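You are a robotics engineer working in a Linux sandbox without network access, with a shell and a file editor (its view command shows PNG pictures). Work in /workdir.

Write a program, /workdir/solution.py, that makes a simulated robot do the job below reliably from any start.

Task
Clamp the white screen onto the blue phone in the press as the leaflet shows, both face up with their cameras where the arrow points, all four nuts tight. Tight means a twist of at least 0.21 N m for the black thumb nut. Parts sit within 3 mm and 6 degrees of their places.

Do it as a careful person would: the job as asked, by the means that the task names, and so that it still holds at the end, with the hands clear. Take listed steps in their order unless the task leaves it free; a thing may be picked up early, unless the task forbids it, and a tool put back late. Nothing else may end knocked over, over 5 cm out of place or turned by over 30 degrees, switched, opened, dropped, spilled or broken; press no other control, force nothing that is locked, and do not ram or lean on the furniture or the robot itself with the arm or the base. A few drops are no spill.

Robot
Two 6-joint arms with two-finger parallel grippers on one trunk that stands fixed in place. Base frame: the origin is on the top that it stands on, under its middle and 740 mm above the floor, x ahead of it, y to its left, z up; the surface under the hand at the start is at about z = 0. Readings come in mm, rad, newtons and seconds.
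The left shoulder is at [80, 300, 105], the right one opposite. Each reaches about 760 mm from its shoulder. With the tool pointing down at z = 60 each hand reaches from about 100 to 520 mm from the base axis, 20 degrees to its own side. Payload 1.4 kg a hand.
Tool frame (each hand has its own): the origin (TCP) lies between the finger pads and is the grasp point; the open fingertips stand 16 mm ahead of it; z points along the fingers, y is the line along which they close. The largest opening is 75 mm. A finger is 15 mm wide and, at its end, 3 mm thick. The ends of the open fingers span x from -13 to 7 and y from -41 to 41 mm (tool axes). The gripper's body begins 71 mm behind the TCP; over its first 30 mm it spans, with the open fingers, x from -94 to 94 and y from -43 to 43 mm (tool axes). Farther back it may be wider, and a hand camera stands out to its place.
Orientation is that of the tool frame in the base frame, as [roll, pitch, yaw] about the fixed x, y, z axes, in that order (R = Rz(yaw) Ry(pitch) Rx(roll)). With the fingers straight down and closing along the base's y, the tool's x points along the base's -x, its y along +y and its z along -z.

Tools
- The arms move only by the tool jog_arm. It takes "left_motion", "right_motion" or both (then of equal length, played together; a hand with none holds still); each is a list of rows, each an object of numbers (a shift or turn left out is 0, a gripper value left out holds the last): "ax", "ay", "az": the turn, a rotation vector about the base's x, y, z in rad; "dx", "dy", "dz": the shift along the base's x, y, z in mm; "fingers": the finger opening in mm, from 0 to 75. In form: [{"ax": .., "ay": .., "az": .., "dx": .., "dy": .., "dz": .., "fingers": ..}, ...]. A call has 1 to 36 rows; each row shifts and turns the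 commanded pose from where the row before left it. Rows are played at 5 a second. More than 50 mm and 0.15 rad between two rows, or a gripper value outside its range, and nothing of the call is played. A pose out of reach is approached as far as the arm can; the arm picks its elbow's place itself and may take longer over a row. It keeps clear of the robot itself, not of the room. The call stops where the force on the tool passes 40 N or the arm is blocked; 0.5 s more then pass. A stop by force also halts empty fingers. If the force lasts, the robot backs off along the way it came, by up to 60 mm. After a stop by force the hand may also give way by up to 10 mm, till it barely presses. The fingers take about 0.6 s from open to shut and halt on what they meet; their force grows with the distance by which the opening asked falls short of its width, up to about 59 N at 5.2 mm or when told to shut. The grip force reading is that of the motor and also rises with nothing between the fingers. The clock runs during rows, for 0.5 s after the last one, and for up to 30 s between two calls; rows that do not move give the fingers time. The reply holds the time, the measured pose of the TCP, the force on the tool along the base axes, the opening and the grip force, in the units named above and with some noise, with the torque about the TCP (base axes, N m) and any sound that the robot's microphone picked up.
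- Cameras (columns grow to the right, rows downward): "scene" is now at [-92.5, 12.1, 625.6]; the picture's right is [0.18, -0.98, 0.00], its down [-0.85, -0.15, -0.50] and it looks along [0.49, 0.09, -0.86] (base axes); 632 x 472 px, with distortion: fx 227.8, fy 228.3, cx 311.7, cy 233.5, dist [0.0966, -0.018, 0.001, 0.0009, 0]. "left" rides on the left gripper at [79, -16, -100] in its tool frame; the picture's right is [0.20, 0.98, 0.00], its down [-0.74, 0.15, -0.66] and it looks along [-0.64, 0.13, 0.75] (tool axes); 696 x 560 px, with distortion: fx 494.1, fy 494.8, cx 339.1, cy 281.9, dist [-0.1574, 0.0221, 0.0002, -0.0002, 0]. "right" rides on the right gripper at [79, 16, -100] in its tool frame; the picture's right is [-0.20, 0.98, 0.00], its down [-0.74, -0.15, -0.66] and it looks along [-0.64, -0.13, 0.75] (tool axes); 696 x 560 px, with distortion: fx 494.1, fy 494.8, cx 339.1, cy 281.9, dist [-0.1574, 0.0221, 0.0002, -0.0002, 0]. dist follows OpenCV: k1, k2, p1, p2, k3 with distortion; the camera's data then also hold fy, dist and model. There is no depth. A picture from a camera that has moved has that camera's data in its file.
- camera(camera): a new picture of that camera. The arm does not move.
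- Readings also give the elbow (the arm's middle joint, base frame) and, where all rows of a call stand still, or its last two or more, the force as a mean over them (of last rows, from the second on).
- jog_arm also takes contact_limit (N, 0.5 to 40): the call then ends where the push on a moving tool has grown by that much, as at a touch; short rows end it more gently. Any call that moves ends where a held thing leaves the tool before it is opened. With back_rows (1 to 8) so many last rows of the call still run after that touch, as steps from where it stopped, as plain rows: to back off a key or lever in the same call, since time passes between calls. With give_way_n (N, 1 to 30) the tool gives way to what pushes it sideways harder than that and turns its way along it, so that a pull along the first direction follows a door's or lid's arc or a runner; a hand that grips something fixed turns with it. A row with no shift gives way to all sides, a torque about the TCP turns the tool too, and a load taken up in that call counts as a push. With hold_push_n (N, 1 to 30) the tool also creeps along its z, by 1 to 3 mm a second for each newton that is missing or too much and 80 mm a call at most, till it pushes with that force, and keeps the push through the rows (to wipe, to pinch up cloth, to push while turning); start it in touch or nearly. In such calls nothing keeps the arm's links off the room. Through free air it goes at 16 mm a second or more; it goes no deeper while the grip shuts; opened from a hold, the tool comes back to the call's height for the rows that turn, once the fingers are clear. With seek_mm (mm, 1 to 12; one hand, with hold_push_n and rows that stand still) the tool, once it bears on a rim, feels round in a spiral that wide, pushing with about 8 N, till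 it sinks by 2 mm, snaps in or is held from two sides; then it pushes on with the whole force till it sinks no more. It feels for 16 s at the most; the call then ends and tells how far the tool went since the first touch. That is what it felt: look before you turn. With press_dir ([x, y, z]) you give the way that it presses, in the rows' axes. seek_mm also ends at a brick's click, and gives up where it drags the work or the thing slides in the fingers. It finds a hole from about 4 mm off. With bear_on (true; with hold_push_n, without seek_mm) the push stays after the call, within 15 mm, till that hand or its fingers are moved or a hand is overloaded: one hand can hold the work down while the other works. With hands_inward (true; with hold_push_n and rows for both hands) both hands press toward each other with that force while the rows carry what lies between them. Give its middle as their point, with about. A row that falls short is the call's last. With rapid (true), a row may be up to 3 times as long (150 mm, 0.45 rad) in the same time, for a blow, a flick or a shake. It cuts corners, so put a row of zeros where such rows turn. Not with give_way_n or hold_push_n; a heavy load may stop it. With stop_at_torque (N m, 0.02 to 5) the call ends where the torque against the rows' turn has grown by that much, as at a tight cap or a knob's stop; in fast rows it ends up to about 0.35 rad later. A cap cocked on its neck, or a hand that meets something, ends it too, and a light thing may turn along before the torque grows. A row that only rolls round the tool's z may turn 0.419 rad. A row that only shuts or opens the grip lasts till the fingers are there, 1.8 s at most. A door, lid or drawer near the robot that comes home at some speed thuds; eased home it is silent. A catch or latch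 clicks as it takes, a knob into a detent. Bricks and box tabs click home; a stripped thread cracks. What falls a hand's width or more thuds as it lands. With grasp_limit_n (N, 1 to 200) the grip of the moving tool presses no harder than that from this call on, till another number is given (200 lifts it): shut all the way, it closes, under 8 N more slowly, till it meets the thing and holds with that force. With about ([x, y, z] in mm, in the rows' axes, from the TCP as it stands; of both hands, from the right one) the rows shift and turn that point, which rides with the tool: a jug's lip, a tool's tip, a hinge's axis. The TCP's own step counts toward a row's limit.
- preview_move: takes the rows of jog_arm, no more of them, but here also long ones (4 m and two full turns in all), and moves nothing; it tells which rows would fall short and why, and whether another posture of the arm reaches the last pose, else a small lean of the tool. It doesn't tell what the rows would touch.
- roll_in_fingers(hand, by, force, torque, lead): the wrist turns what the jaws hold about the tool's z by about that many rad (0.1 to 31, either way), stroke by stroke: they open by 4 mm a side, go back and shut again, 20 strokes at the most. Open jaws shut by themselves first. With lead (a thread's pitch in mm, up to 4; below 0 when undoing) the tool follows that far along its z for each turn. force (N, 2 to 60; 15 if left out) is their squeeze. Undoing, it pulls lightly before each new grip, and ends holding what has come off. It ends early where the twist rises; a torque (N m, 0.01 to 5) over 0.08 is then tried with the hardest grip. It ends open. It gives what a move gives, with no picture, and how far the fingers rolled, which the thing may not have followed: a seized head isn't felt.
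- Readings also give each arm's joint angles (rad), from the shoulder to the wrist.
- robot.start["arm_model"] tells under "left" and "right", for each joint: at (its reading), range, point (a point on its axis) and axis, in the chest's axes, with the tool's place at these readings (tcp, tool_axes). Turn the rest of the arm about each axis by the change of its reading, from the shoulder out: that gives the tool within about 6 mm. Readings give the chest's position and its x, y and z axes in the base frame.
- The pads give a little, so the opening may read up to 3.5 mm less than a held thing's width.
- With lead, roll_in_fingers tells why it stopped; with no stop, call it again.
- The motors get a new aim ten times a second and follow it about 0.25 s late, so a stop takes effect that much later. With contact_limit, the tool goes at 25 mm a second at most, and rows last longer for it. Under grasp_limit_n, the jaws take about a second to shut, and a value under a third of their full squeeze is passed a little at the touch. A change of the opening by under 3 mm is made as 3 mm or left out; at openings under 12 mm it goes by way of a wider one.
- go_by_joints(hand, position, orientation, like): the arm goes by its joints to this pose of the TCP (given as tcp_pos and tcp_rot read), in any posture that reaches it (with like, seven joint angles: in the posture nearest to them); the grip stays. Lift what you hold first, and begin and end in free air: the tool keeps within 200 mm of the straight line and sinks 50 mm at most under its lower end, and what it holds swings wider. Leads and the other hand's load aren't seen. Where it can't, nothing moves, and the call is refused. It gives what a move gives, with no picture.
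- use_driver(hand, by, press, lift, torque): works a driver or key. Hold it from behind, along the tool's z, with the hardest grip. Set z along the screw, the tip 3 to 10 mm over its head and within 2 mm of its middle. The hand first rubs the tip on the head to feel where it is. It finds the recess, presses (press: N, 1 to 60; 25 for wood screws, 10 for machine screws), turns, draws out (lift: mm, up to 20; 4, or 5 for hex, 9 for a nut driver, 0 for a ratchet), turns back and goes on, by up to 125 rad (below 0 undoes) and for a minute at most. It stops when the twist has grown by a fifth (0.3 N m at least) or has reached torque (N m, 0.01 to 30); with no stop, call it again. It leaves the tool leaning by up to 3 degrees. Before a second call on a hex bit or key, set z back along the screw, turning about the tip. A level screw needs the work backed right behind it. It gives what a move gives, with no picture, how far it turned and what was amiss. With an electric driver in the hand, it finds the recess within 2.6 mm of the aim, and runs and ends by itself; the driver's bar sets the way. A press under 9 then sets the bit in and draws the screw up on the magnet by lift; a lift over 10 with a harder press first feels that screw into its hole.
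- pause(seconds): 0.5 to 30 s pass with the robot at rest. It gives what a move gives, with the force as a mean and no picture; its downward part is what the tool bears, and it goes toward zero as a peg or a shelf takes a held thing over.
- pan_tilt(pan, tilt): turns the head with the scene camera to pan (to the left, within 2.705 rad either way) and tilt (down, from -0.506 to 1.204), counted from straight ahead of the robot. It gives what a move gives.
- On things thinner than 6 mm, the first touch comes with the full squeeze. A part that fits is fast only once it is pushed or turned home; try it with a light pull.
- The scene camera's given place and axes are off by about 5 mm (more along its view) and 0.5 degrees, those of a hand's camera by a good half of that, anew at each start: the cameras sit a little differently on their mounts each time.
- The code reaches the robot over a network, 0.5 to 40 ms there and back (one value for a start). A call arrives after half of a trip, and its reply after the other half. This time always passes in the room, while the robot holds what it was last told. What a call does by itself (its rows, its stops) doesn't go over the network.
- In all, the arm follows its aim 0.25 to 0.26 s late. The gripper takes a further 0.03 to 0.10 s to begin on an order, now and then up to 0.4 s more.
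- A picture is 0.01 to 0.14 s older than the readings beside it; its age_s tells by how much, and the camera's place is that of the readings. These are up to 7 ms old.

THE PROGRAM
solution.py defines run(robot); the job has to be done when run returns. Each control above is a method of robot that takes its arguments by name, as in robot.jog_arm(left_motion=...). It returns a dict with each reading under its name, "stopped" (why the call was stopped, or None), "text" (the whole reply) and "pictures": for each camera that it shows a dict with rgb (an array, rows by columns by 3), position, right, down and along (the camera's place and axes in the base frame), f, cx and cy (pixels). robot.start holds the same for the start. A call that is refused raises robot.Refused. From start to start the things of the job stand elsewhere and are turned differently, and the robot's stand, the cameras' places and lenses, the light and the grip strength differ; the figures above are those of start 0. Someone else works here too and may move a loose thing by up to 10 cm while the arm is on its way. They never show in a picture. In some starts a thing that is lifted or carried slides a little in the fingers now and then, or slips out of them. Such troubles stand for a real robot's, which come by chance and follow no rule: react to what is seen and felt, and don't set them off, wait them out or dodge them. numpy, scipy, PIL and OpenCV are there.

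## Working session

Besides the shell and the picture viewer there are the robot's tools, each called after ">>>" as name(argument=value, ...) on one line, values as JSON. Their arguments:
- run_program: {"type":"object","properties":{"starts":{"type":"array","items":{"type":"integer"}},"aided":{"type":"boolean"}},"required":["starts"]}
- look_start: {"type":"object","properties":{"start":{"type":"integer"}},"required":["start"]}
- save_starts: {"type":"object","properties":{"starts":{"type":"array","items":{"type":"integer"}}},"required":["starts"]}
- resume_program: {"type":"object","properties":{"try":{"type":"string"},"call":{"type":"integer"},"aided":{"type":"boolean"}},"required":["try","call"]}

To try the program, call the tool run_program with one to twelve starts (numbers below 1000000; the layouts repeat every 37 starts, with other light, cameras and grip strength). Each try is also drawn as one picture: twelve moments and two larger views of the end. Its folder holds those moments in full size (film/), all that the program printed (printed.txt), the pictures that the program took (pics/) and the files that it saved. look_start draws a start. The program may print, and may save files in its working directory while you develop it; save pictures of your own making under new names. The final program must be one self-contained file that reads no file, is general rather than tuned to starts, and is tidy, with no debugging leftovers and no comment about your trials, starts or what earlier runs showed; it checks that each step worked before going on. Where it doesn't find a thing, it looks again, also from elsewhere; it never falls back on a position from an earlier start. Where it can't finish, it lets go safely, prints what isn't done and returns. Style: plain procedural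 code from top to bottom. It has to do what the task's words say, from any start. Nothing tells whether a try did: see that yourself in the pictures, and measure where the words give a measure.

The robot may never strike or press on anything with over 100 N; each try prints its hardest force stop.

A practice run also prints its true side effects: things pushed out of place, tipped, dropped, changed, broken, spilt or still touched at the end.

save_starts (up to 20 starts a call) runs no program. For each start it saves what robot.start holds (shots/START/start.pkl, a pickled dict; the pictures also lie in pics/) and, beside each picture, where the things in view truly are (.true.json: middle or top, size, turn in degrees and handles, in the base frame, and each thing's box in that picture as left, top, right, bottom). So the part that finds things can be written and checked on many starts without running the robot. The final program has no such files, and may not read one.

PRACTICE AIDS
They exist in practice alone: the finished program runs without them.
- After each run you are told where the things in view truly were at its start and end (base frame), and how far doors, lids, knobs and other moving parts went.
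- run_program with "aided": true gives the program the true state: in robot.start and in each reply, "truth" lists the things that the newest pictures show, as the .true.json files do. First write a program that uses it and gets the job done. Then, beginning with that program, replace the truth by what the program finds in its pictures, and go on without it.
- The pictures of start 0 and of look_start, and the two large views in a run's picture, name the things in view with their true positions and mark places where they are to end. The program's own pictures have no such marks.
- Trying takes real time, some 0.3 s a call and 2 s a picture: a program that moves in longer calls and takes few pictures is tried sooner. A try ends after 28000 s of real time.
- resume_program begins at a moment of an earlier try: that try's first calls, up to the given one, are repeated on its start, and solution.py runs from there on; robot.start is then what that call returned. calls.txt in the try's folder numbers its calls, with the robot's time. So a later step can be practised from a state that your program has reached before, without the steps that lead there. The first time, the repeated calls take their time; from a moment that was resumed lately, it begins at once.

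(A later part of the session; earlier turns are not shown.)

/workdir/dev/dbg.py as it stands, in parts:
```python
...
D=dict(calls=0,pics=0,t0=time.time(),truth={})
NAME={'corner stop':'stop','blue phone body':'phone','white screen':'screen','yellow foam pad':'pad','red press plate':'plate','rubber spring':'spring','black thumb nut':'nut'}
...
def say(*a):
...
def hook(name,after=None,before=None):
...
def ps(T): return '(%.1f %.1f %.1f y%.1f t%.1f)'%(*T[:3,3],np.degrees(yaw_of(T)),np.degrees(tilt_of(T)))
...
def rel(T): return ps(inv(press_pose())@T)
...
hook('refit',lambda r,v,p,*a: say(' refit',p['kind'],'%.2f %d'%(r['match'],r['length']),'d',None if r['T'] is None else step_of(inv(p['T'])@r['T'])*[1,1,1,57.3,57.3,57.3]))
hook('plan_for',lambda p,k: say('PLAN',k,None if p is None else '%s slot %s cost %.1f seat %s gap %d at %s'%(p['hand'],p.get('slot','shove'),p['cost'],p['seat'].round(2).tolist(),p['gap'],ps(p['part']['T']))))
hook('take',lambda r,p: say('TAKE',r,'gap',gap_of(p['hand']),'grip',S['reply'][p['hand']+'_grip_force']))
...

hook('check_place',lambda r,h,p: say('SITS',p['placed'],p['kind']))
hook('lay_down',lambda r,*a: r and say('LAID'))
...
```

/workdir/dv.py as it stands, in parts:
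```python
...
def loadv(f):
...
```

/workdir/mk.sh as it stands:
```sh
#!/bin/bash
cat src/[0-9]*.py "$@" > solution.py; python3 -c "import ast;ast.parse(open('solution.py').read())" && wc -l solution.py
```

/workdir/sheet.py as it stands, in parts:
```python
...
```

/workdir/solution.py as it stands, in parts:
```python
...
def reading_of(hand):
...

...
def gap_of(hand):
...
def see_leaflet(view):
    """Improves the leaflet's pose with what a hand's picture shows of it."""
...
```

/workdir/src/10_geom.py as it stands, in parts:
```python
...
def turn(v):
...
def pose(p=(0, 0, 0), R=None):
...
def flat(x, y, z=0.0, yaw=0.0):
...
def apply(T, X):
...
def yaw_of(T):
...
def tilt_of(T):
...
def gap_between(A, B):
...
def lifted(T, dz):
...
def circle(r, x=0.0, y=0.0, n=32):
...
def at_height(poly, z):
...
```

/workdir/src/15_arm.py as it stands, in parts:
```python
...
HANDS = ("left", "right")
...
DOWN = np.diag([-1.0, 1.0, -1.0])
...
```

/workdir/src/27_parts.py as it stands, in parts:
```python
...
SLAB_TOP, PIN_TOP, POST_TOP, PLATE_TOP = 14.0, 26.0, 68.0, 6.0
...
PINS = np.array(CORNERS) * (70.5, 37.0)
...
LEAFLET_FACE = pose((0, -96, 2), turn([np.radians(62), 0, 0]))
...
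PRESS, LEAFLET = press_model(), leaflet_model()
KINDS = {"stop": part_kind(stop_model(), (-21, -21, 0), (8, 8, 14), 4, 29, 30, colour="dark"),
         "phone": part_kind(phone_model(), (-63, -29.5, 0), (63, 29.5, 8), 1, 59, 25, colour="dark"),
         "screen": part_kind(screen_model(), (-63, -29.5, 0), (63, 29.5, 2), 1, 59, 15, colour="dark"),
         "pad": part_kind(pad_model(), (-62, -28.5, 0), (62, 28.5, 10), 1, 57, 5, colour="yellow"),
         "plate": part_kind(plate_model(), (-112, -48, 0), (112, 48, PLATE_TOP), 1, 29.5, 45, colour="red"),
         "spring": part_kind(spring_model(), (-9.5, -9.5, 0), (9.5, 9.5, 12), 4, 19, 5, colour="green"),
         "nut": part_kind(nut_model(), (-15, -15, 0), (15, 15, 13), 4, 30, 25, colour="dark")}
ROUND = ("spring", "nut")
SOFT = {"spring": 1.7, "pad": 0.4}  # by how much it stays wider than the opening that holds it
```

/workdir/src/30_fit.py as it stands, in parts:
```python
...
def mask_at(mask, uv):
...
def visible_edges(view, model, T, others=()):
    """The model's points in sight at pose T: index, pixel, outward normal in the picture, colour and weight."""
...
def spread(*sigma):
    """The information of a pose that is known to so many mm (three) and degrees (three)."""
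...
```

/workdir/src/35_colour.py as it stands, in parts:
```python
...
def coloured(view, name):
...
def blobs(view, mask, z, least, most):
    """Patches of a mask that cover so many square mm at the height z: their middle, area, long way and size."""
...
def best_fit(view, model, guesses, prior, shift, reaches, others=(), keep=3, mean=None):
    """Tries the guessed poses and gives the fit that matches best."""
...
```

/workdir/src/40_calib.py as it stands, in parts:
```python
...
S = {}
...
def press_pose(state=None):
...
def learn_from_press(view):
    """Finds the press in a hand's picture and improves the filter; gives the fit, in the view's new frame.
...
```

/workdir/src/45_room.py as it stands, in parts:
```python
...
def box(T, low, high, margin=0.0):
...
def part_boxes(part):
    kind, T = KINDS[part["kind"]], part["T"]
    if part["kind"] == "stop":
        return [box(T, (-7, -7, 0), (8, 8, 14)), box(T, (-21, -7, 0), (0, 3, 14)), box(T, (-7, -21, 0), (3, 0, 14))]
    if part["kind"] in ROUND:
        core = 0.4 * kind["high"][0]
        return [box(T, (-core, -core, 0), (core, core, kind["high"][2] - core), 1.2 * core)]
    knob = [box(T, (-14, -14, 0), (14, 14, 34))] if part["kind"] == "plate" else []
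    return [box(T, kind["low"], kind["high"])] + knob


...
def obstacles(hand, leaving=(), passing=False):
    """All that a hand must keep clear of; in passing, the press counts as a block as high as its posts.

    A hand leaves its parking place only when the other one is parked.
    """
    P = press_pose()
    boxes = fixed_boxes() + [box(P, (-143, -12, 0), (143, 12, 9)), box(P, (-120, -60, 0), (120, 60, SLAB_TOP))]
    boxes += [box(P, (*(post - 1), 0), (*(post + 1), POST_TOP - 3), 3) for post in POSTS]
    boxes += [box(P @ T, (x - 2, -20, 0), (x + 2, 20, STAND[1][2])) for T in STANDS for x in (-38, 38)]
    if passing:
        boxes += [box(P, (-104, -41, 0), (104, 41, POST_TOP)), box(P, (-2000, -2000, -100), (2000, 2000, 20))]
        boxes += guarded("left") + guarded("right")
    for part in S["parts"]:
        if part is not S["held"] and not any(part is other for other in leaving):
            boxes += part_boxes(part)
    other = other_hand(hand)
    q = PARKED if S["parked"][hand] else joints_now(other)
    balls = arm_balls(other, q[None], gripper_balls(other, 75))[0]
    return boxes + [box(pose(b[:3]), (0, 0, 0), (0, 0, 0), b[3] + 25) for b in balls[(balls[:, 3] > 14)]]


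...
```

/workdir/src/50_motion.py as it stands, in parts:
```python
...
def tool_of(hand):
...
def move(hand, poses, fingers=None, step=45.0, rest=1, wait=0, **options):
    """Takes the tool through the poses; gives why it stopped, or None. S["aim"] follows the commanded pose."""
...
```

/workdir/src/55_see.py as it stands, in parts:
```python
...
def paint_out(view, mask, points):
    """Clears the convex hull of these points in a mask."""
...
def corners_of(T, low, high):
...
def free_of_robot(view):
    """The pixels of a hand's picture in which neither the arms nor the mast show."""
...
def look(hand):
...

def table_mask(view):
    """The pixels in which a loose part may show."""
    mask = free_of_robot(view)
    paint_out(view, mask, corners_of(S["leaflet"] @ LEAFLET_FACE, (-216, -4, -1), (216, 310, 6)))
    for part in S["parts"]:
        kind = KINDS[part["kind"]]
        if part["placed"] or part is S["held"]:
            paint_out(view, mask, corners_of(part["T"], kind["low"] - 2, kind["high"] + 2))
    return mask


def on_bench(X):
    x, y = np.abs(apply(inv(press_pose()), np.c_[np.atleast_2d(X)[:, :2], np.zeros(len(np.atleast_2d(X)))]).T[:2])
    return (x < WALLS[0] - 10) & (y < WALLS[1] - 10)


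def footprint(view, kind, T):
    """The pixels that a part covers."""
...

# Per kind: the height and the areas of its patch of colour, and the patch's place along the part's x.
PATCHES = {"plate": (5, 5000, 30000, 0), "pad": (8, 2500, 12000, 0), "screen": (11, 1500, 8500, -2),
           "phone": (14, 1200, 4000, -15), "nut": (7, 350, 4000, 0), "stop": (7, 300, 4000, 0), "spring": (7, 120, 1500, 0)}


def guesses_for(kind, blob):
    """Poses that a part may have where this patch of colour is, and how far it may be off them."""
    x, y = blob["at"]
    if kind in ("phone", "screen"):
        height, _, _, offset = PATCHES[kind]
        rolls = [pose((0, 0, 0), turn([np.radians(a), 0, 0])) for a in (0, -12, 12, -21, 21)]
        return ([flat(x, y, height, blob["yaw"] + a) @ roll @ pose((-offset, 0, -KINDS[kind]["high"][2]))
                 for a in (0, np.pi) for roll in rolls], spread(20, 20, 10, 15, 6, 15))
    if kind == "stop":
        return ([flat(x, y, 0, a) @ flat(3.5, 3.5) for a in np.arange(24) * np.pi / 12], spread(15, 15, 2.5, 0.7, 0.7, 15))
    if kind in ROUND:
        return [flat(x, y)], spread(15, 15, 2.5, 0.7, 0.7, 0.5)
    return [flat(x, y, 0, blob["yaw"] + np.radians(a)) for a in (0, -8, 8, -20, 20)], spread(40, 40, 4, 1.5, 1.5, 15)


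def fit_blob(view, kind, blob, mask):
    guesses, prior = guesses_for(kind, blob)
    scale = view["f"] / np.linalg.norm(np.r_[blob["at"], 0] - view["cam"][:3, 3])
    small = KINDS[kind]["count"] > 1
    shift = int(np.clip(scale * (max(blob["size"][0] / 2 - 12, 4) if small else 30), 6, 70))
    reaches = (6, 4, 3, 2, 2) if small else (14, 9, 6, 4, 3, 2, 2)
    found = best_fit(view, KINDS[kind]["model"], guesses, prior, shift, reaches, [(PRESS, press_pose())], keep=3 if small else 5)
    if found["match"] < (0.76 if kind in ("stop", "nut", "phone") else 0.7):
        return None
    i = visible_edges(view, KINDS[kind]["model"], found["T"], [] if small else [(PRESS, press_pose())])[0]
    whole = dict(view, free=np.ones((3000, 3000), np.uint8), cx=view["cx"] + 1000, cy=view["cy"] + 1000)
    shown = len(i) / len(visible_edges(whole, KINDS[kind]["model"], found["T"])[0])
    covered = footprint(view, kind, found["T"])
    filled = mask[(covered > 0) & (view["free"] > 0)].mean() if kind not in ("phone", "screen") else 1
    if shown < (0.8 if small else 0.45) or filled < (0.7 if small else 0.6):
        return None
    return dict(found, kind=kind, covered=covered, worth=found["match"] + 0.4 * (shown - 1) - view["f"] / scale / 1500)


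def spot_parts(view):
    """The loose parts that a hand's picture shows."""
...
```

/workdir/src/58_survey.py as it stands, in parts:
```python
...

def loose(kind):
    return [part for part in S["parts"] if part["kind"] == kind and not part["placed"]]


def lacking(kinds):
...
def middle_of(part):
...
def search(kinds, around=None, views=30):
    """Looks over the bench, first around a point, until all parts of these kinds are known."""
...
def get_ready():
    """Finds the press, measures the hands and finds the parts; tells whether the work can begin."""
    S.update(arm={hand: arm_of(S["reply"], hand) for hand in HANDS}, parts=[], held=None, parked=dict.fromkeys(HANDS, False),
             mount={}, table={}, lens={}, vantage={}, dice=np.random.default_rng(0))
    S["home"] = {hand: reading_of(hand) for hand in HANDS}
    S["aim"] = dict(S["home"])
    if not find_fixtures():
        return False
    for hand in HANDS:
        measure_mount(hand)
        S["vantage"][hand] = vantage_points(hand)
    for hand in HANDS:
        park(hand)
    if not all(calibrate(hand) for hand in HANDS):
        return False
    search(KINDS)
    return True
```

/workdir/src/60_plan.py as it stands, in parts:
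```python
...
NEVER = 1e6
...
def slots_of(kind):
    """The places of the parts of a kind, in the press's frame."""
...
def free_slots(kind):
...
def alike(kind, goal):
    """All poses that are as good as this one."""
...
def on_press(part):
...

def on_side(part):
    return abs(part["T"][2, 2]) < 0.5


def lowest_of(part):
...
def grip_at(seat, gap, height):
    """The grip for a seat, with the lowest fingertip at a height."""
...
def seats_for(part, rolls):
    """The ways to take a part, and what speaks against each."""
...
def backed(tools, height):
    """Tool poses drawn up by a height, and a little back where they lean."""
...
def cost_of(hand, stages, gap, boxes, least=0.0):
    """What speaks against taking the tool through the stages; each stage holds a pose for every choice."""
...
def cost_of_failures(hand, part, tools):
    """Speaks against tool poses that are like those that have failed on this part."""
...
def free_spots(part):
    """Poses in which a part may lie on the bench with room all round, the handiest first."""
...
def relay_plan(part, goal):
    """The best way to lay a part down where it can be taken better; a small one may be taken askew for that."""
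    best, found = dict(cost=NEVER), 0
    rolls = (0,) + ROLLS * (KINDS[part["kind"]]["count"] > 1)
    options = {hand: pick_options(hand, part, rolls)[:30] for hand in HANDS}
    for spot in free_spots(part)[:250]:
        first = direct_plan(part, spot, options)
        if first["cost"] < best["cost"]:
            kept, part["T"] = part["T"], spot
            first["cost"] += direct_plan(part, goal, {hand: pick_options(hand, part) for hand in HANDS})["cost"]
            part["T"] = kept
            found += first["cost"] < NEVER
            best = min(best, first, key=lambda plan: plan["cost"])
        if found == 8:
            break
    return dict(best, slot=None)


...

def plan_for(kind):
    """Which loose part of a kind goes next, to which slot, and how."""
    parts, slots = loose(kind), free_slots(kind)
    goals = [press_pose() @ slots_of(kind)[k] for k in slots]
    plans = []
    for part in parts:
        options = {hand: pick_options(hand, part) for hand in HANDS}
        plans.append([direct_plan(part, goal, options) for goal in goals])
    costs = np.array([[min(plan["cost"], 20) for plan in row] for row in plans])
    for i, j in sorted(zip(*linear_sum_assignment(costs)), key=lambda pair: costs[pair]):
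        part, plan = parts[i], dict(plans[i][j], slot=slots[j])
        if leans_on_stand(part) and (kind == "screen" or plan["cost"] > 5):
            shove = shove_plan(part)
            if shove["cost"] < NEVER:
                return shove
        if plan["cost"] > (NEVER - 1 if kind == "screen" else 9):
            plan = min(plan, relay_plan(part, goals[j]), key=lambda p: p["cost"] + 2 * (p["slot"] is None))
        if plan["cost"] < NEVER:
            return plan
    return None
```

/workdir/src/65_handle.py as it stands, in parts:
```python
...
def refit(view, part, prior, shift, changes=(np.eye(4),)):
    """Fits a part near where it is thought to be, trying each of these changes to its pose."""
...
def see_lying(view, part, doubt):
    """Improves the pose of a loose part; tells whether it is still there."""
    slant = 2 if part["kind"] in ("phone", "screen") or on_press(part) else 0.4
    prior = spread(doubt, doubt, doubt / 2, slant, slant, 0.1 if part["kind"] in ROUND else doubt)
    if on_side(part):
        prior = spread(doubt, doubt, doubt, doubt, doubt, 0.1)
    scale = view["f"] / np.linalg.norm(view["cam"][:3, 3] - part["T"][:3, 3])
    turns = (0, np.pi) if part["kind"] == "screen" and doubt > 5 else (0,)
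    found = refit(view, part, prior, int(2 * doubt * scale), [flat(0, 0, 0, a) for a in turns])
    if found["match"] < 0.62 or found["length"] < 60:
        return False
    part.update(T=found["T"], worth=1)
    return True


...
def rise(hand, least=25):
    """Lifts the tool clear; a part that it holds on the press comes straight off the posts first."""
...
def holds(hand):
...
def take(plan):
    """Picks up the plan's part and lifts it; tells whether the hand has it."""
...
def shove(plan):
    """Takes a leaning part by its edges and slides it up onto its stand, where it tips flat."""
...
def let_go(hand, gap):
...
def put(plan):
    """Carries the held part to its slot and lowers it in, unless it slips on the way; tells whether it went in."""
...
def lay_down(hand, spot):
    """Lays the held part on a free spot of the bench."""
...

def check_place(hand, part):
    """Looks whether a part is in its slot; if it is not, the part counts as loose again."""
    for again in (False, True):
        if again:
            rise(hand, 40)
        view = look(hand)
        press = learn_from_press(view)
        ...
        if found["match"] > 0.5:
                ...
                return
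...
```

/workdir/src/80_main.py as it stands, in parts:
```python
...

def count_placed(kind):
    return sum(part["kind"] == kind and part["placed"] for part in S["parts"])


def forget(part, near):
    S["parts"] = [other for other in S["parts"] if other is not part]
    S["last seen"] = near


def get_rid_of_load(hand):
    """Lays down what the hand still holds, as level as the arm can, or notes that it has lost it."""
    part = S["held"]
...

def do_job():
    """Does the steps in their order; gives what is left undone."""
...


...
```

```bash
cd /workdir && cat > ed.py <<'E'
def sub(f,a,b):
    import glob
    f=glob.glob('/workdir/src/%s*'%f)[0]; s=open(f).read(); assert s.count(a)==1,(f,a,s.count(a)); open(f,'w').write(s.replace(a,b))
def span(f,a,b,new):
    import glob
    f=glob.glob('/workdir/src/%s*'%f)[0]; s=open(f).read(); i=s.index(a); j=s.index(b,i+1) if b else len(s); open(f,'w').write(s[:i]+new+s[j:])
E
python3 - <<'E'
from ed import *
span('55','def table_mask','def on_bench','''def table_mask(view):
    """The pixels in which a loose part may show. One that has gone astray may lie on placed parts of other kinds."""
    mask = free_of_robot(view)
    paint_out(view, mask, corners_of(S["leaflet"] @ LEAFLET_FACE, (-216, -4, -1), (216, 310, 6)))
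    for part in S["parts"]:
        kind = KINDS[part["kind"]]
        if part is S["held"] or (part["placed"] and S["astray"] in (None, part["kind"])):
            paint_out(view, mask, corners_of(part["T"], kind["low"] - 2, kind["high"] + 2))
        elif part["placed"] and part["kind"] == "plate" and S["astray"] == "nut":
            paint_out(view, mask, apply(part["T"], KNOB))
    return mask


''')
span('55','# Per kind: the height',None,'''# Per kind: the height and the areas of its patch of colour, and the patch's place along the part's x.
PATCHES = {"plate": (5, 5000, 45000, 0), "pad": (8, 2500, 12000, 0), "screen": (11, 1500, 8500, -2),
           "phone": (14, 1200, 4000, -15), "nut": (7, 350, 4000, 0), "stop": (7, 300, 4000, 0), "spring": (7, 120, 1500, 0)}
KNOB = np.vstack([at_height(circle(r, n=12), z) for r, z in ((11, PLATE_TOP), (17, 13), (17, 35))])


def usual_guesses(view, kind, blob):
    """Poses that a part may have where this patch of colour is, and how far it may be off them."""
    x, y = blob["at"]
    if kind in ("phone", "screen"):
        height, _, _, offset = PATCHES[kind]
        rolls = [pose((0, 0, 0), turn([np.radians(a), 0, 0])) for a in (0, -12, 12, -21, 21)]
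        return ([flat(x, y, height, blob["yaw"] + a) @ roll @ pose((-offset, 0, -KINDS[kind]["high"][2]))
                 for a in (0, np.pi) for roll in rolls], spread(20, 20, 10, 15, 6, 15))
    if kind == "stop":
        return ([flat(x, y, 0, a) @ flat(3.5, 3.5) for a in np.arange(24) * np.pi / 12], spread(15, 15, 2.5, 0.7, 0.7, 15))
    if kind in ROUND:
        return [flat(x, y)], spread(15, 15, 2.5, 0.7, 0.7, 0.5)
    return [flat(x, y, 0, blob["yaw"] + np.radians(a)) for a in (0, -8, 8, -20, 20)], spread(40, 40, 4, 1.5, 1.5, 15)


def seen_at(view, kind, blob, z):
    """Where the middle of a patch of colour is, if it is at the height z."""
    eye = view["cam"][:3, 3]
    way = np.r_[blob["at"], PATCHES[kind][0]] - eye
    return eye + way * (z - eye[2]) / way[2]


def levels_under(view, kind, blob):
    """The heights of the things that a part may lie on if it shows in this patch."""
    P = press_pose()
    tops = [(P, (120, 60, SLAB_TOP))] + [(part["T"], KINDS[part["kind"]]["high"]) for part in S["parts"]
                                         if part["kind"] not in (*SMALL, kind)]
    tops += [] if kind in SMALL else [(P, (70, 37, 28))] + [(P, (30, 10, POST_TOP))] * (kind == "plate")
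    levels = []
    for T, high in sorted(tops, key=lambda top: -top[0][2, 3] - top[1][2]):
        level = T[2, 3] + high[2]
        inside = (high - np.abs(apply(inv(T), seen_at(view, kind, blob, level + 6))))[:2].min()
        levels += [level] * bool(inside > -KINDS[kind]["high"][1] - 5)
        if inside > 12 and kind in SMALL:
            return levels
    return levels + [0]


def fallen_guesses(view, kind, blob):
    """Poses in which a part may have come to rest after a fall, and how far it may be off them."""
    rests, yaws = [(0, 0), (0.3, 0), (-0.3, 0), (0, 0.2), (0, -0.2)], blob["yaw"] + np.array([0, np.pi])
    if kind in SMALL:
        rests = [(0, 0), (0, 0.5), (0, np.pi / 2)] + [(0, -0.5), (0.5, 0), (-0.5, 0), (-np.pi / 2, 0)] * (kind == "stop")
        yaws = np.arange(16) * np.pi / 8
    middle = np.array((-3.5, -3.5, 7) if kind == "stop" else (PATCHES[kind][3], 0, KINDS[kind]["high"][2] / 2))
    guesses = []
    for level in levels_under(view, kind, blob):
        for rest in rests:
            T = pose(R=turn([*rest, 0])) @ pose(-middle)
            at = seen_at(view, kind, blob, level - lowest_of(dict(kind=kind, T=T)))
            guesses += [flat(*at, yaw) @ T for yaw in (yaws if any(rest) or kind not in ROUND else [0])]
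    return guesses, spread(8, 8, 8, 10, 10, 0.5 if kind in ROUND else 15)


def fit_blob(view, kind, blob, mask, guesser=usual_guesses):
    guesses, prior = guesser(view, kind, blob)
    scale = view["f"] / np.linalg.norm(np.r_[blob["at"], 0] - view["cam"][:3, 3])
    small, model = kind in SMALL, KINDS[kind]["model"]
    shift = int(np.clip(scale * (max(blob["size"][0] / 2 - 12, 4) if small else 30), 6, 70))
    reaches = (6, 4, 3, 2, 2) if small else (14, 9, 6, 4, 3, 2, 2)
    keep = (3 if small else 5) + len(guesses) // 25
    found = dict(best_fit(view, model, guesses, prior, shift, reaches, [(PRESS, press_pose())], keep), kind=kind)
    if found["match"] < (0.76 if kind in ("stop", "nut", "phone") else 0.7):
        return None
    if on_press(found) and (guesser is usual_guesses or middle_of(found)[2] < SLAB_TOP - 2):
        return None
    i = visible_edges(view, model, found["T"], [] if small else [(PRESS, press_pose())])[0]
    whole = dict(view, free=np.ones((3000, 3000), np.uint8), cx=view["cx"] + 1000, cy=view["cy"] + 1000)
    shown = len(i) / len(visible_edges(whole, model, found["T"])[0])
    covered = footprint(view, kind, found["T"])
    filled = mask[(covered > 0) & (view["free"] > 0)].mean() if kind not in ("phone", "screen") else 1
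    if shown < (0.8 if small else 0.45) or filled < (0.7 if small else 0.6):
        return None
    found["match"] -= 0.04 * (guesser is not usual_guesses)
    return dict(found, covered=covered, worth=found["match"] + 0.4 * (shown - 1) - view["f"] / scale / 1500)


def spot_parts(view):
    """The loose parts that a hand's picture shows."""
    masks = {colour: coloured(view, colour) for colour in ("dark", "red", "yellow", "green")}
    left, spotted = dict.fromkeys(masks, table_mask(view)), []
    for group in (["plate"], ["phone", "screen"], ["pad"], ["nut", "stop"], ["nut", "stop"], ["spring"], ["spring"]):
        if all(count_placed(kind) == KINDS[kind]["count"] for kind in group):
            continue
        colour = KINDS[group[0]]["colour"]
        height, least, most = PATCHES[group[0]][0], min(PATCHES[k][1] for k in group), max(PATCHES[k][2] for k in group)
        patches = cv2.morphologyEx(masks[colour] * left[colour], cv2.MORPH_OPEN, np.ones((3, 3), np.uint8))
        for blob in blobs(view, patches, height, least, most):
            sight = np.r_[blob["at"], 0] - view["cam"][:3, 3]
            if not on_bench(blob["at"]) or np.linalg.norm(sight) > 600 or not mask_at(left[colour] | ~patches, blob["pixel"]):
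                continue
            kinds = [kind for kind in group if PATCHES[kind][1] < blob["area"] < PATCHES[kind][2]]
            fits = [fit_blob(view, kind, blob, masks[colour]) for kind in kinds]
            fits += [fit_blob(view, kind, blob, masks[colour], fallen_guesses) for kind in kinds if kind == S["astray"]]
            best = max(filter(None, fits), key=lambda f: f["match"], default=None)
            if best and left[colour][best["covered"] > 0].mean() > 0.4:
                spotted.append(best)
                left[colour] = left[colour] * (1 - cv2.dilate(best["covered"], np.ones((7, 7), np.uint8)))
                if best["kind"] == "plate":
                    left["dark"] = left["dark"].copy()
                    paint_out(view, left["dark"], apply(best["T"], KNOB))
    return spotted
''')
sub('27','ROUND = ("spring", "nut")','ROUND = ("spring", "nut")\nSMALL = ("stop", "spring", "nut")')
sub('60','''(KINDS[part["kind"]]["count"] > 1)''','''(part["kind"] in SMALL)''')
sub('58','''def loose(kind):''','''def count_placed(kind):
    return sum(part["kind"] == kind and part["placed"] for part in S["parts"])


def forget(part, near):
    """Strikes a part off the list; it is to be sought near a point, in any pose."""
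    S["parts"] = [other for other in S["parts"] if other is not part]
    S.update(astray=part["kind"], last_seen=near * (1, 1, 0))


def loose(kind):''')
sub('58','''mount={}, table={}, lens={}, vantage={},''','''astray=None, last_seen=None, mount={}, table={}, lens={}, vantage={},''')
span('80','def count_placed','def do_job','''def lose_load(hand):
    """Notes that the part has left the fingers, and looks whether it has fallen into a slot right under them."""
    part, T = S["held"], tool_of(hand) @ inv(S["grip"])
    kind = part["kind"]
    let_go(hand, min(KINDS[kind]["width"] + 7, 75))
    for slot in free_slots(kind):
        for goal in alike(kind, press_pose() @ slots_of(kind)[slot]):
            if np.linalg.norm((T - goal)[:2, 3]) < 15 and gap_between(T, goal)[1] < 0.4:
                part.update(T=goal, placed=True, slot=slot)
                return check_place(hand, part, 0.65)
    return forget(part, T[:3, 3])


def get_rid_of_load(hand):
    """Lays down what the hand still holds, as level as the arm can."""
    part = S["held"]
    if holds(hand):
        rise(hand)
        R, across = (tool_of(hand) @ inv(S["grip"]))[:3, :3], tool_of(hand)[:3, 1]
        slants = sorted((pose(R=turn(a * across) @ R) for a in np.arange(-1.6, 1.7, 0.2)), key=tilt_of)
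        spots = free_spots(part)[:150]
        for slant in [np.eye(4)] + slants:
            slant = lifted(slant, -lowest_of(dict(part, T=slant)))
            if any(holds(hand) and lay_down(hand, spot @ slant) for spot in spots):
                return
    if holds(hand):
        move(hand, [lifted(tool_of(hand), -tool_of(hand)[2, 3])], step=4, contact_limit=10)
    lose_load(hand)


def fit_one(kind):
    """Makes one attempt to bring a part of this kind to its place."""
    if lacking([kind]):
        S["astray"] = kind
        search([kind], S["last_seen"], 20)
    plan = plan_for(kind) if loose(kind) else None
    if plan is None:
        for part in loose(kind):
            forget(part, middle_of(part))
    elif plan["tool"] is tool_beside:
        shove(plan)
    elif take(plan):
        hand, part = plan["hand"], plan["part"]
        if plan["goal"] is None or not (lay_down(hand, plan["goal"]) if plan["slot"] is None else any(put(plan) for _ in range(3))):
            get_rid_of_load(hand)
        elif part["placed"]:
            let_go(hand, KINDS[kind]["width"] + 7)
            check_place(hand, part)


def do_kind(kind):
    S.update(astray=None, last_seen=None)
    for _ in range(10 + 3 * KINDS[kind]["count"]):
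        if count_placed(kind) < KINDS[kind]["count"]:
            fit_one(kind)
    return count_placed(kind) == KINDS[kind]["count"]


''')
span('65','def check_place',None,'''def check_place(hand, part, least=0.5):
    """Looks whether a part is in its slot; if it is not, the part counts as loose again."""
    for again in (False, True):
        if again:
            rise(hand, 40)
        view = look(hand)
        press = learn_from_press(view)
        found = refit(view, part, spread(3, 3, 3, 3, 3, 0.1 if part["kind"] in ROUND else 3), 25 if again else 10)
        if found["match"] > least:
            seen = press_pose() @ inv(press["T"]) @ found["T"] if press else found["T"]
            shift, angle = gap_between(part["T"], seen)
            if shift < 2.6 and angle < np.radians(6 if part["kind"] in ROUND else 4):
                return
    part["placed"] = False
    if found["match"] > 0.75:
        part["T"] = seen
    else:
        forget(part, part["T"][:3, 3])
''')
sub('65','''    slant = 2 if part["kind"] in ("phone", "screen") or on_press(part) else 0.4
    prior = spread(doubt, doubt, doubt / 2, slant, slant, 0.1 if part["kind"] in ROUND else doubt)
    if on_side(part):
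        prior = spread(doubt, doubt, doubt, doubt, doubt, 0.1)
''','''    slant = 2 if part["kind"] in ("phone", "screen") else 0.4
    slant = doubt if on_press(part) or (slant < 1 and tilt_of(part["T"]) > 0.06) else slant
    prior = spread(doubt, doubt, doubt / 2, slant, slant, 0.1 if part["kind"] in ROUND else doubt)
''')
sub('65','''    if part["kind"] in ROUND:
        part["T"] = part["T"] @ flat(0, 0, 0, yaw_of(inv(part["T"]) @ meant @ pose(R=DOWN)))''','''    if part["kind"] in ROUND:
        x, y = (inv(part["T"]) @ meant)[:2, 1]
        part["T"] = part["T"] @ flat(0, 0, 0, np.arctan2(-x, y))''')
sub('45','''    boxes += [box(P @ T, (x - 2''','''    boxes += [box(P, (*(pin - 2), 0), (*(pin + 2), PIN_TOP - 1), 1) for pin in PINS]
    boxes += [box(P @ T, (x - 2''')
sub('60','''def on_side(part):
    return abs(part["T"][2, 2]) < 0.5
''','''def upset(part):
    return part["kind"] in SMALL and part["T"][2, 2] < 0.6
''')
sub('60','''def plan_for(kind):''','''def tool_across(part, seat):
    """The tool's pose for taking an upset part across its width; the lean counts from the vertical."""
    x, y, yaw, lean, _ = seat
    kind, across = KINDS[part["kind"]], part["T"][:3, :3] @ (-np.sin(yaw), np.cos(yaw), 0)
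    at = apply(part["T"], (x, y, kind["high"][2] / 2))
    grip = grip_at((0, 0, np.arctan2(-across[0], across[1]), lean, 0), kind["width"], 2.5)
    return flat(*at[:2], lowest_of(part)) @ grip


def righting_plan(part):
    """The best way to take an upset part: leaning so that the hand can turn it most of the way upright."""
    best = dict(cost=NEVER)
    seats = seats_for(part, [0])[0]
    slope = np.abs(np.c_[-np.sin(seats[:, 2]), np.cos(seats[:, 2])] @ part["T"][2, :2])
    seats = seats[slope < slope.min() + 0.1]
    tools, gap = np.array([tool_across(part, seat) for seat in seats]), KINDS[part["kind"]]["width"] + 10
    for hand in HANDS:
        cost = cost_of(hand, [backed(tools, h) for h in (0, 14, 40)], gap, obstacles(hand, [part]))
        cost += 8 * (1 + tools[:, :3, 2] @ part["T"][:3, 2]) + cost_of_failures(hand, part, tools)
        if cost.min() < best["cost"]:
            best = dict(cost=cost.min(), hand=hand, seat=seats[np.argmin(cost)], gap=gap, part=part, tool=tool_across, goal=None)
    return best


def plan_for(kind):''')
sub('60','''    plans = []
    for part in parts:
        options''','''    plans = []
    for part in parts:
        if upset(part) and righting_plan(part)["cost"] < NEVER:
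            return righting_plan(part)
        options''')
sub('60','''key=lambda pair: costs[pair]):''','''key=lambda pair: costs[pair] - 20 * on_press(parts[pair[0]])):''')
sub('60','''if kind == "screen" else 9):''','''if kind == "screen" else 7):''')
E
grep -n "DOWN" src/*.py | head; grep -h PLAN runs/028*/log.txt | awk '{for(i=1;i<=NF;i++) if($i=="cost") print int($(i+1))}' | sort -n | uniq -c | tr '\n' ';'
```

```text
src/15_arm.py:6:DOWN = np.diag([-1.0, 1.0, -1.0])
src/15_arm.py:72:    return turn(lean * np.array([np.sin(towards), -np.cos(towards), 0])) @ turn([0, 0, yaw]) @ DOWN
src/27_parts.py:64:    return pose((0, 0, height), DOWN)
     43 0;     88 1;     34 2;      4 3;      4 4;      3 5;      3 6;      1 7;      2 9;
```

```bash
cd /workdir && cat > dev/drop.py <<'E'

# ---- dev only: let parts go on the way, to practise the recovery
import inspect
PDROP=dict(stop=0.6,phone=0.7,screen=0.7,pad=0.7,plate=0.7,spring=0.6,nut=0.6)
DR=dict(rng=None,phase=None,n={},seen=set())
def _arm(r,hand,part,*a):
    if DR['rng'] is None: DR['rng']=np.random.default_rng(int(abs(S['state'][24]*1000))%100000+SEED)
    g=DR['rng']; k=part['kind']; DR['phase']=None
    if DR['n'].get(k,0)<(3 if k in SMALL else 1) and g.random()<PDROP[k] and not upset(part):
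        DR['phase']=g.choice(['rise','follow','settle'],p=[0.1,0.65,0.25]); DR['skip']=g.integers(2) if DR['phase']=='settle' else 0
SEED=0
hook('grip_on',_arm)
_move0=move
def move(hand,poses,*a,**k):
    who=[f.function for f in inspect.stack(0)[1:4]]
    if S['held'] is None or DR['phase'] not in who or S['parked'][hand] or gap_of(hand)>70 or not holds(hand) or 'park' in [f.function for f in inspect.stack(0)]: return _move0(hand,poses,*a,**k)
    if DR['skip']: DR['skip']-=1; return _move0(hand,poses,*a,**k)
    g=DR['rng']; kind=S['held']['kind']; ph=DR['phase']; DR['phase']=None; DR['n'][kind]=DR['n'].get(kind,0)+1
    cut=min(len(poses)-1,int(len(poses)*g.random()**0.6))
    if cut: _move0(hand,poses[:cut],rest=0)
    _move0(hand,poses[cut:cut+1],min(gap_of(hand)+8,75),rest=1)
    _move0(hand,[],0,rest=2); S['aim'][hand]=reading_of(hand)
    say('DROP',kind,ph,'press frame',rel(tool_of(hand)@inv(S['grip'])),'gap',gap_of(hand)); DR['watch']=kind
    DR['before']={tuple(t['centre']) for t in DR.get('all',[])}
    return 'left the tool'
def _truth(v,hand):
    for t in D['truth'] if isinstance(D['truth'],list) else D['truth'].get('things',[]):
        if t['name'] not in NAME: continue
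        key=(t['name'],)+tuple(np.round(t['centre'],0))
        if not any(o[0]==key[0] and np.linalg.norm(np.subtract(o[1:],key[1:]))<3 for o in DR['seen']):
            if S['held'] is not None and NAME[t['name']]==S['held']['kind'] and holds(hand): continue
            DR['seen'].add(key)
            if DR.get('watch')==NAME[t['name']] and (S['astray'] or S['held'] is None):
                say('TRUTH',NAME[t['name']],t['centre'],'tilt',t.get('tilt'),'press frame',apply(inv(press_pose()),t['centre']).round())
hook('look',_truth)
hook('put',lambda r,p: r and DR.update(watch=None))
hook('forget',lambda r,p,n: say('FORGET',p['kind']))
hook('search',lambda r,k,*a: say('SEARCH',r,[ps(p['T']) for p in S['parts'] if not p['placed'] and p['kind']==S['astray'] and (tilt_of(p['T'])>0.05 or p['T'][2,3]>4)]))
def tighten_nuts(): return True
E
sed -i "s/hook('check_place',lambda r,h,p: /hook('check_place',lambda r,h,p,*a: /; s/p.get('slot','shove')/p.get('slot',p['tool'].__name__)/" dev/dbg.py
cat > ed.sh <<'E'
#!/bin/bash
for d in runs/$1*; do echo "== $d: $(tail -1 $d/printed.txt | cut -c1-70)"; grep -E "DROP|TRUTH|SEARCH|FAILED|TAKE False|SITS False|LAID|PLAN.*(None|tool_)|force" $d/log.txt | grep -v "TRAVEL FAILED" | sed 's/press frame/P/; s/\.0//g' | cut -c1-${2:-110} | head -${3:-60}; done
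E
chmod +x ed.sh; cp solution.py /tmp/old_solution.py; ./mk.sh dev/dbg.py dev/drop.py
cat > t63.py <<'E'
from dv import *
import sys,collections
# compare spotting with the logged spots
n=bad=0
for d in sorted(glob.glob('runs/028_*'))[:int(sys.argv[1])]:
    for l in open(d+'/log.txt'):
        if '] spot' in l:
            p=int(l.split(']')[0].split('p')[1]); v=loadv(f'{d}/st/p{p}.pkl'); S['astray']=None
            learn_from_press(v); see_leaflet(v)
            got=sorted(f['kind'] for f in spot_parts(v)); import re
            old=sorted(re.findall(r'([a-z]+)[01]\.',l.split('spot')[1])); n+=1
            if got!=old: bad+=1; print(d,p,collections.Counter(got)-collections.Counter(old),collections.Counter(old)-collections.Counter(got))
print(n,bad)
E
time python t63.py 12 2>&1 | sed 's/Counter//g' | tail -30
```

```text
2285 solution.py
runs/028_start34 162 ({'pad': 1}) ()
runs/028_start34 168 ({'pad': 1}) ()
runs/028_start34 175 ({'pad': 1}) ()
runs/028_start34 179 ({'pad': 1}) ()
runs/028_start34 184 ({'pad': 1}) ()
runs/028_start34 193 ({'pad': 1}) ()
runs/028_start34 196 ({'pad': 1}) ()
runs/028_start34 201 ({'pad': 1}) ()
runs/028_start34 205 ({'pad': 1}) ()
runs/028_start34 213 ({'pad': 1}) ()
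runs/028_start34 216 ({'pad': 1}) ()
runs/028_start34 218 ({'pad': 1}) ()
runs/028_start34 233 ({'pad': 1}) ()
runs/028_start34 245 ({'pad': 1}) ()
runs/028_start34 251 ({'pad': 1}) ()
runs/028_start34 253 ({'pad': 1}) ()
runs/028_start34 256 ({'pad': 1}) ()
runs/028_start34 265 ({'pad': 1}) ()
runs/028_start34 274 ({'pad': 1}) ()
runs/028_start34 279 ({'pad': 1}) ()
runs/028_start34 294 ({'pad': 1}) ()
runs/028_start34 297 ({'pad': 1}) ()
runs/028_start34 313 ({'pad': 1}) ()
runs/028_start34 314 ({'pad': 1}) ()
runs/028_start34 323 ({'pad': 1}) ()
runs/028_start34 332 ({'pad': 1}) ()
runs/028_start34 333 ({'pad': 1}) ()
runs/028_start34 336 ({'pad': 1}) ()
runs/028_start34 345 ({'pad': 1}) ()
472 60
real	6m38.484s
user	6m25.624s
sys	0m21.504s
```

>>> run_program(starts=[0,1,2,3], aided=true)

```text
start 0: the program ran to its end; ended at 1231 s after 972 calls; force stops 0; side effects: none; picture: runs/030_start0/film.png
truly, at the start (base frame, mm): corner stop middle [557.0, 252.0, 7.0], turned 171.0 degrees; corner stop middle [176.0, 160.0, 7.0], turned 20.0 degrees; corner stop middle [358.0, 262.0, 7.0], turned -137.0 degrees; corner stop middle [170.0, -25.0, 7.0], turned -74.0 degrees; blue phone body middle [436.0, 255.0, 15.0], turned -89.0 degrees; white screen middle [440.0, 94.0, 12.0], turned -95.0 degrees; yellow foam pad middle [320.0, 432.0, 5.0], turned -42.0 degrees; red press plate middle [476.0, -317.0, 17.0], turned -5.0 degrees; rubber spring middle [173.0, 68.0, 6.0], turned 103.0 degrees; rubber spring middle [227.0, -330.0, 6.0], turned -16.0 degrees; rubber spring middle [318.0, -381.0, 6.0], turned 92.0 degrees; rubber spring middle [189.0, -194.0, 6.0], turned 2.0 degrees; black thumb nut middle [258.0, -209.0, 7.0],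 turned -111.0 degrees; black thumb nut middle [249.0, -8.0, 7.0], turned 90.0 degrees; black thumb nut middle [235.0, -109.0, 7.0], turned -70.0 degrees; black thumb nut middle [249.0, -274.0, 7.0], turned 168.0 degrees
truly, at the end (base frame, mm): corner stop middle [294.0, 86.0, 22.0], turned 88.0 degrees; corner stop middle [295.0, -42.0, 22.0], turned 177.0 degrees; red press plate middle [325.0, 23.0, 51.0], turned 90.0 degrees; rubber spring middle [360.0, -75.0, 46.0], turned 23.0 degrees; rubber spring middle [359.0, 120.0, 46.0], turned -158.0 degrees; rubber spring middle [290.0, -75.0, 46.0], turned -128.0 degrees; black thumb nut middle [290.0, -76.0, 66.0], turned 145.0 degrees; black thumb nut middle [290.0, 121.0, 66.0], turned 0.0 degrees; black thumb nut middle [360.0, 121.0, 66.0], turned -40.0 degrees; black thumb nut middle [360.0, -75.0, 59.0], turned 44.0 degrees; leaflet middle [598.0, 1.0, 133.0], turned -92.0 degrees
real 799 0.00 0.00 0.00 0.00
Not done: putting in place: nut; tightening the nuts

start 1: the program ran to its end; ended at 2544 s after 698 calls; force stops 0; side effects: none; picture: runs/030_start1/film.png
truly, at the start (base frame, mm): corner stop middle [93.0, 3.0, 7.0], turned -15.0 degrees; corner stop middle [239.0, -117.0, 7.0], turned -85.0 degrees; corner stop middle [437.0, -138.0, 7.0], turned -38.0 degrees; corner stop middle [226.0, -51.0, 7.0], turned 140.0 degrees; blue phone body middle [384.0, 151.0, 9.0], turned -95.0 degrees; white screen middle [433.0, -20.0, 12.0], turned -84.0 degrees; yellow foam pad middle [219.0, 289.0, 5.0], turned -74.0 degrees; red press plate middle [433.0, -344.0, 17.0], turned 89.0 degrees; rubber spring middle [237.0, 13.0, 6.0], turned -166.0 degrees; rubber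 spring middle [261.0, -293.0, 6.0], turned 116.0 degrees; rubber spring middle [249.0, -372.0, 6.0], turned 37.0 degrees; rubber spring middle [224.0, -199.0, 6.0], turned 67.0 degrees; black thumb nut middle [83.0, -104.0, 7.0], turned 26.0 degrees; black thumb nut middle [328.0, -312.0, 7.0], turned 35.0 degrees; black thumb nut middle [326.0, -445.0, 7.0], turned -35.0 degrees; leaflet middle [608.0, -45.0, 133.0], turned -87.0 degrees
truly, at the end (base frame, mm): corner stop middle [355.0, -141.0, 22.0], turned -90.0 degrees; corner stop middle [356.0, -14.0, 22.0], turned 0.0 degrees; corner stop middle [404.0, -28.0, 12.0], turned 29.0 degrees; corner stop middle [294.0, -13.0, 22.0], turned 89.0 degrees; blue phone body middle [384.0, 151.0, 9.0], turned -95.0 degrees; white screen middle [433.0, -20.0, 13.0], turned -84.0 degrees; yellow foam pad middle [219.0, 289.0, 5.0], turned -74.0 degrees; red press plate middle [433.0, -344.0, 17.0], turned 89.0 degrees; rubber spring middle [237.0, 13.0, 6.0], turned -166.0 degrees; rubber spring middle [261.0, -293.0, 6.0], turned 116.0 degrees; rubber spring middle [249.0, -372.0, 6.0], turned 37.0 degrees; rubber spring middle [224.0, -199.0, 6.0], turned 67.0 degrees; black thumb nut middle [192.0, -387.0, 7.0], turned 123.0 degrees; black thumb nut middle [83.0, -104.0, 7.0], turned 26.0 degrees; black thumb nut middle [328.0, -312.0, 7.0], turned 35.0 degrees; black thumb nut middle [326.0, -445.0, 7.0], turned -35.0 degrees
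real 2256 0.00 0.00 0.00 0.00
Not done: putting in place: stop, phone, screen, pad, plate, spring, nut; tightening the nuts

start 2: the program ran to its end; ended at 1171 s after 905 calls; force stops 1, the hardest at 45 N; side effects: none; picture: runs/030_start2/film.png
truly, at the start (base frame, mm): corner stop middle [204.0, 251.0, 7.0], turned 161.0 degrees; corner stop middle [296.0, 380.0, 7.0], turned -137.0 degrees; corner stop middle [172.0, 142.0, 7.0], turned 125.0 degrees; corner stop middle [403.0, 138.0, 7.0], turned 34.0 degrees; blue phone body middle [391.0, 270.0, 10.0], turned -105.0 degrees; white screen middle [445.0, 25.0, 10.0], turned -81.0 degrees; yellow foam pad middle [142.0, 422.0, 5.0], turned -47.0 degrees; red press plate middle [529.0, -369.0, 17.0], turned 134.0 degrees; rubber spring middle [345.0, -323.0, 6.0], turned 14.0 degrees; rubber spring middle [422.0, -180.0, 6.0], turned 2.0 degrees; rubber spring middle [193.0, -323.0, 6.0], turned -69.0 degrees; black thumb nut middle [171.0, 4.0, 7.0], turned 116.0 degrees; black thumb nut middle [259.0, -128.0, 7.0], turned 152.0 degrees; black thumb nut middle [91.0, -146.0, 7.0], turned 15.0 degrees; leaflet middle [619.0, 23.0, 133.0], turned -90.0 degrees
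truly, at the end (base frame, mm): corner stop middle [295.0, -42.0, 22.0], turned -90.0 degrees; corner stop middle [295.0, 87.0, 22.0], turned 90.0 degrees; red press plate middle [325.0, 22.0, 51.0], turned -90.0 degrees; rubber spring middle [290.0, 121.0, 46.0], turned 96.0 degrees; rubber spring middle [290.0, -76.0, 46.0], turned -7.0 degrees; rubber spring middle [359.0, 121.0, 46.0], turned 59.0 degrees; black thumb nut middle [290.0, 121.0, 66.0], turned -152.0 degrees; black thumb nut middle [360.0, 120.0, 66.0], turned 151.0 degrees; black thumb nut middle [290.0, -76.0, 66.0], turned 170.0 degrees; black thumb nut middle [360.0, -76.0, 59.0], turned 164.0 degrees; leaflet middle [619.0, 23.0, 133.0], turned -90.0 degrees
real 743 0.00 0.00 0.00 0.00
Not done: putting in place: nut; tightening the nuts

start 3: the program ran to its end; ended at 1470 s after 1228 calls; force stops 2, the hardest at 53 N; side effects: none; picture: runs/030_start3/film.png
truly, at the start (base frame, mm): corner stop middle [221.0, -29.0, 7.0], turned 168.0 degrees; corner stop middle [151.0, -49.0, 7.0], turned 97.0 degrees; corner stop middle [467.0, -136.0, 7.0], turned -85.0 degrees; corner stop middle [174.0, 115.0, 7.0], turned -121.0 degrees; blue phone body middle [457.0, 204.0, 14.0], turned -99.0 degrees; white screen middle [428.0, 53.0, 11.0], turned -91.0 degrees; yellow foam pad middle [309.0, 389.0, 5.0], turned 44.0 degrees; red press plate middle [485.0, -373.0, 17.0], turned -95.0 degrees; rubber spring middle [280.0, -193.0, 6.0], turned 106.0 degrees; rubber spring middle [218.0, -184.0, 6.0], turned -19.0 degrees; rubber spring middle [262.0, -377.0, 6.0], turned 161.0 degrees; rubber spring middle [224.0, -254.0, 6.0], turned 50.0 degrees; black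 thumb nut middle [102.0, -107.0, 7.0], turned -101.0 degrees; black thumb nut middle [376.0, -206.0, 7.0], turned -84.0 degrees; black thumb nut middle [212.0, -358.0, 7.0], turned 58.0 degrees; black thumb nut middle [167.0, -137.0, 7.0], turned 17.0 degrees
truly, at the end (base frame, mm): corner stop middle [294.0, 37.0, 22.0], turned 90.0 degrees; corner stop middle [294.0, -91.0, 22.0], turned -177.0 degrees; red press plate middle [325.0, -27.0, 51.0], turned -90.0 degrees; rubber spring middle [361.0, 70.0, 46.0], turned 84.0 degrees; rubber spring middle [290.0, 70.0, 46.0], turned 146.0 degrees; rubber spring middle [360.0, -125.0, 46.0], turned -110.0 degrees; rubber spring middle [290.0, -125.0, 46.0], turned 154.0 degrees; black thumb nut middle [290.0, 70.0, 66.0], turned -161.0 degrees; black thumb nut middle [360.0, 70.0, 59.0], turned -92.0 degrees; black thumb nut middle [290.0, -126.0, 66.0], turned 43.0 degrees; black thumb nut middle [364.0, -126.0, 71.0], turned 112.0 degrees; leaflet middle [621.0, -4.0, 133.0], turned -90.0 degrees
real 947 0.00 0.00 0.00
Not done: putting in place: nut; tightening the nuts
```

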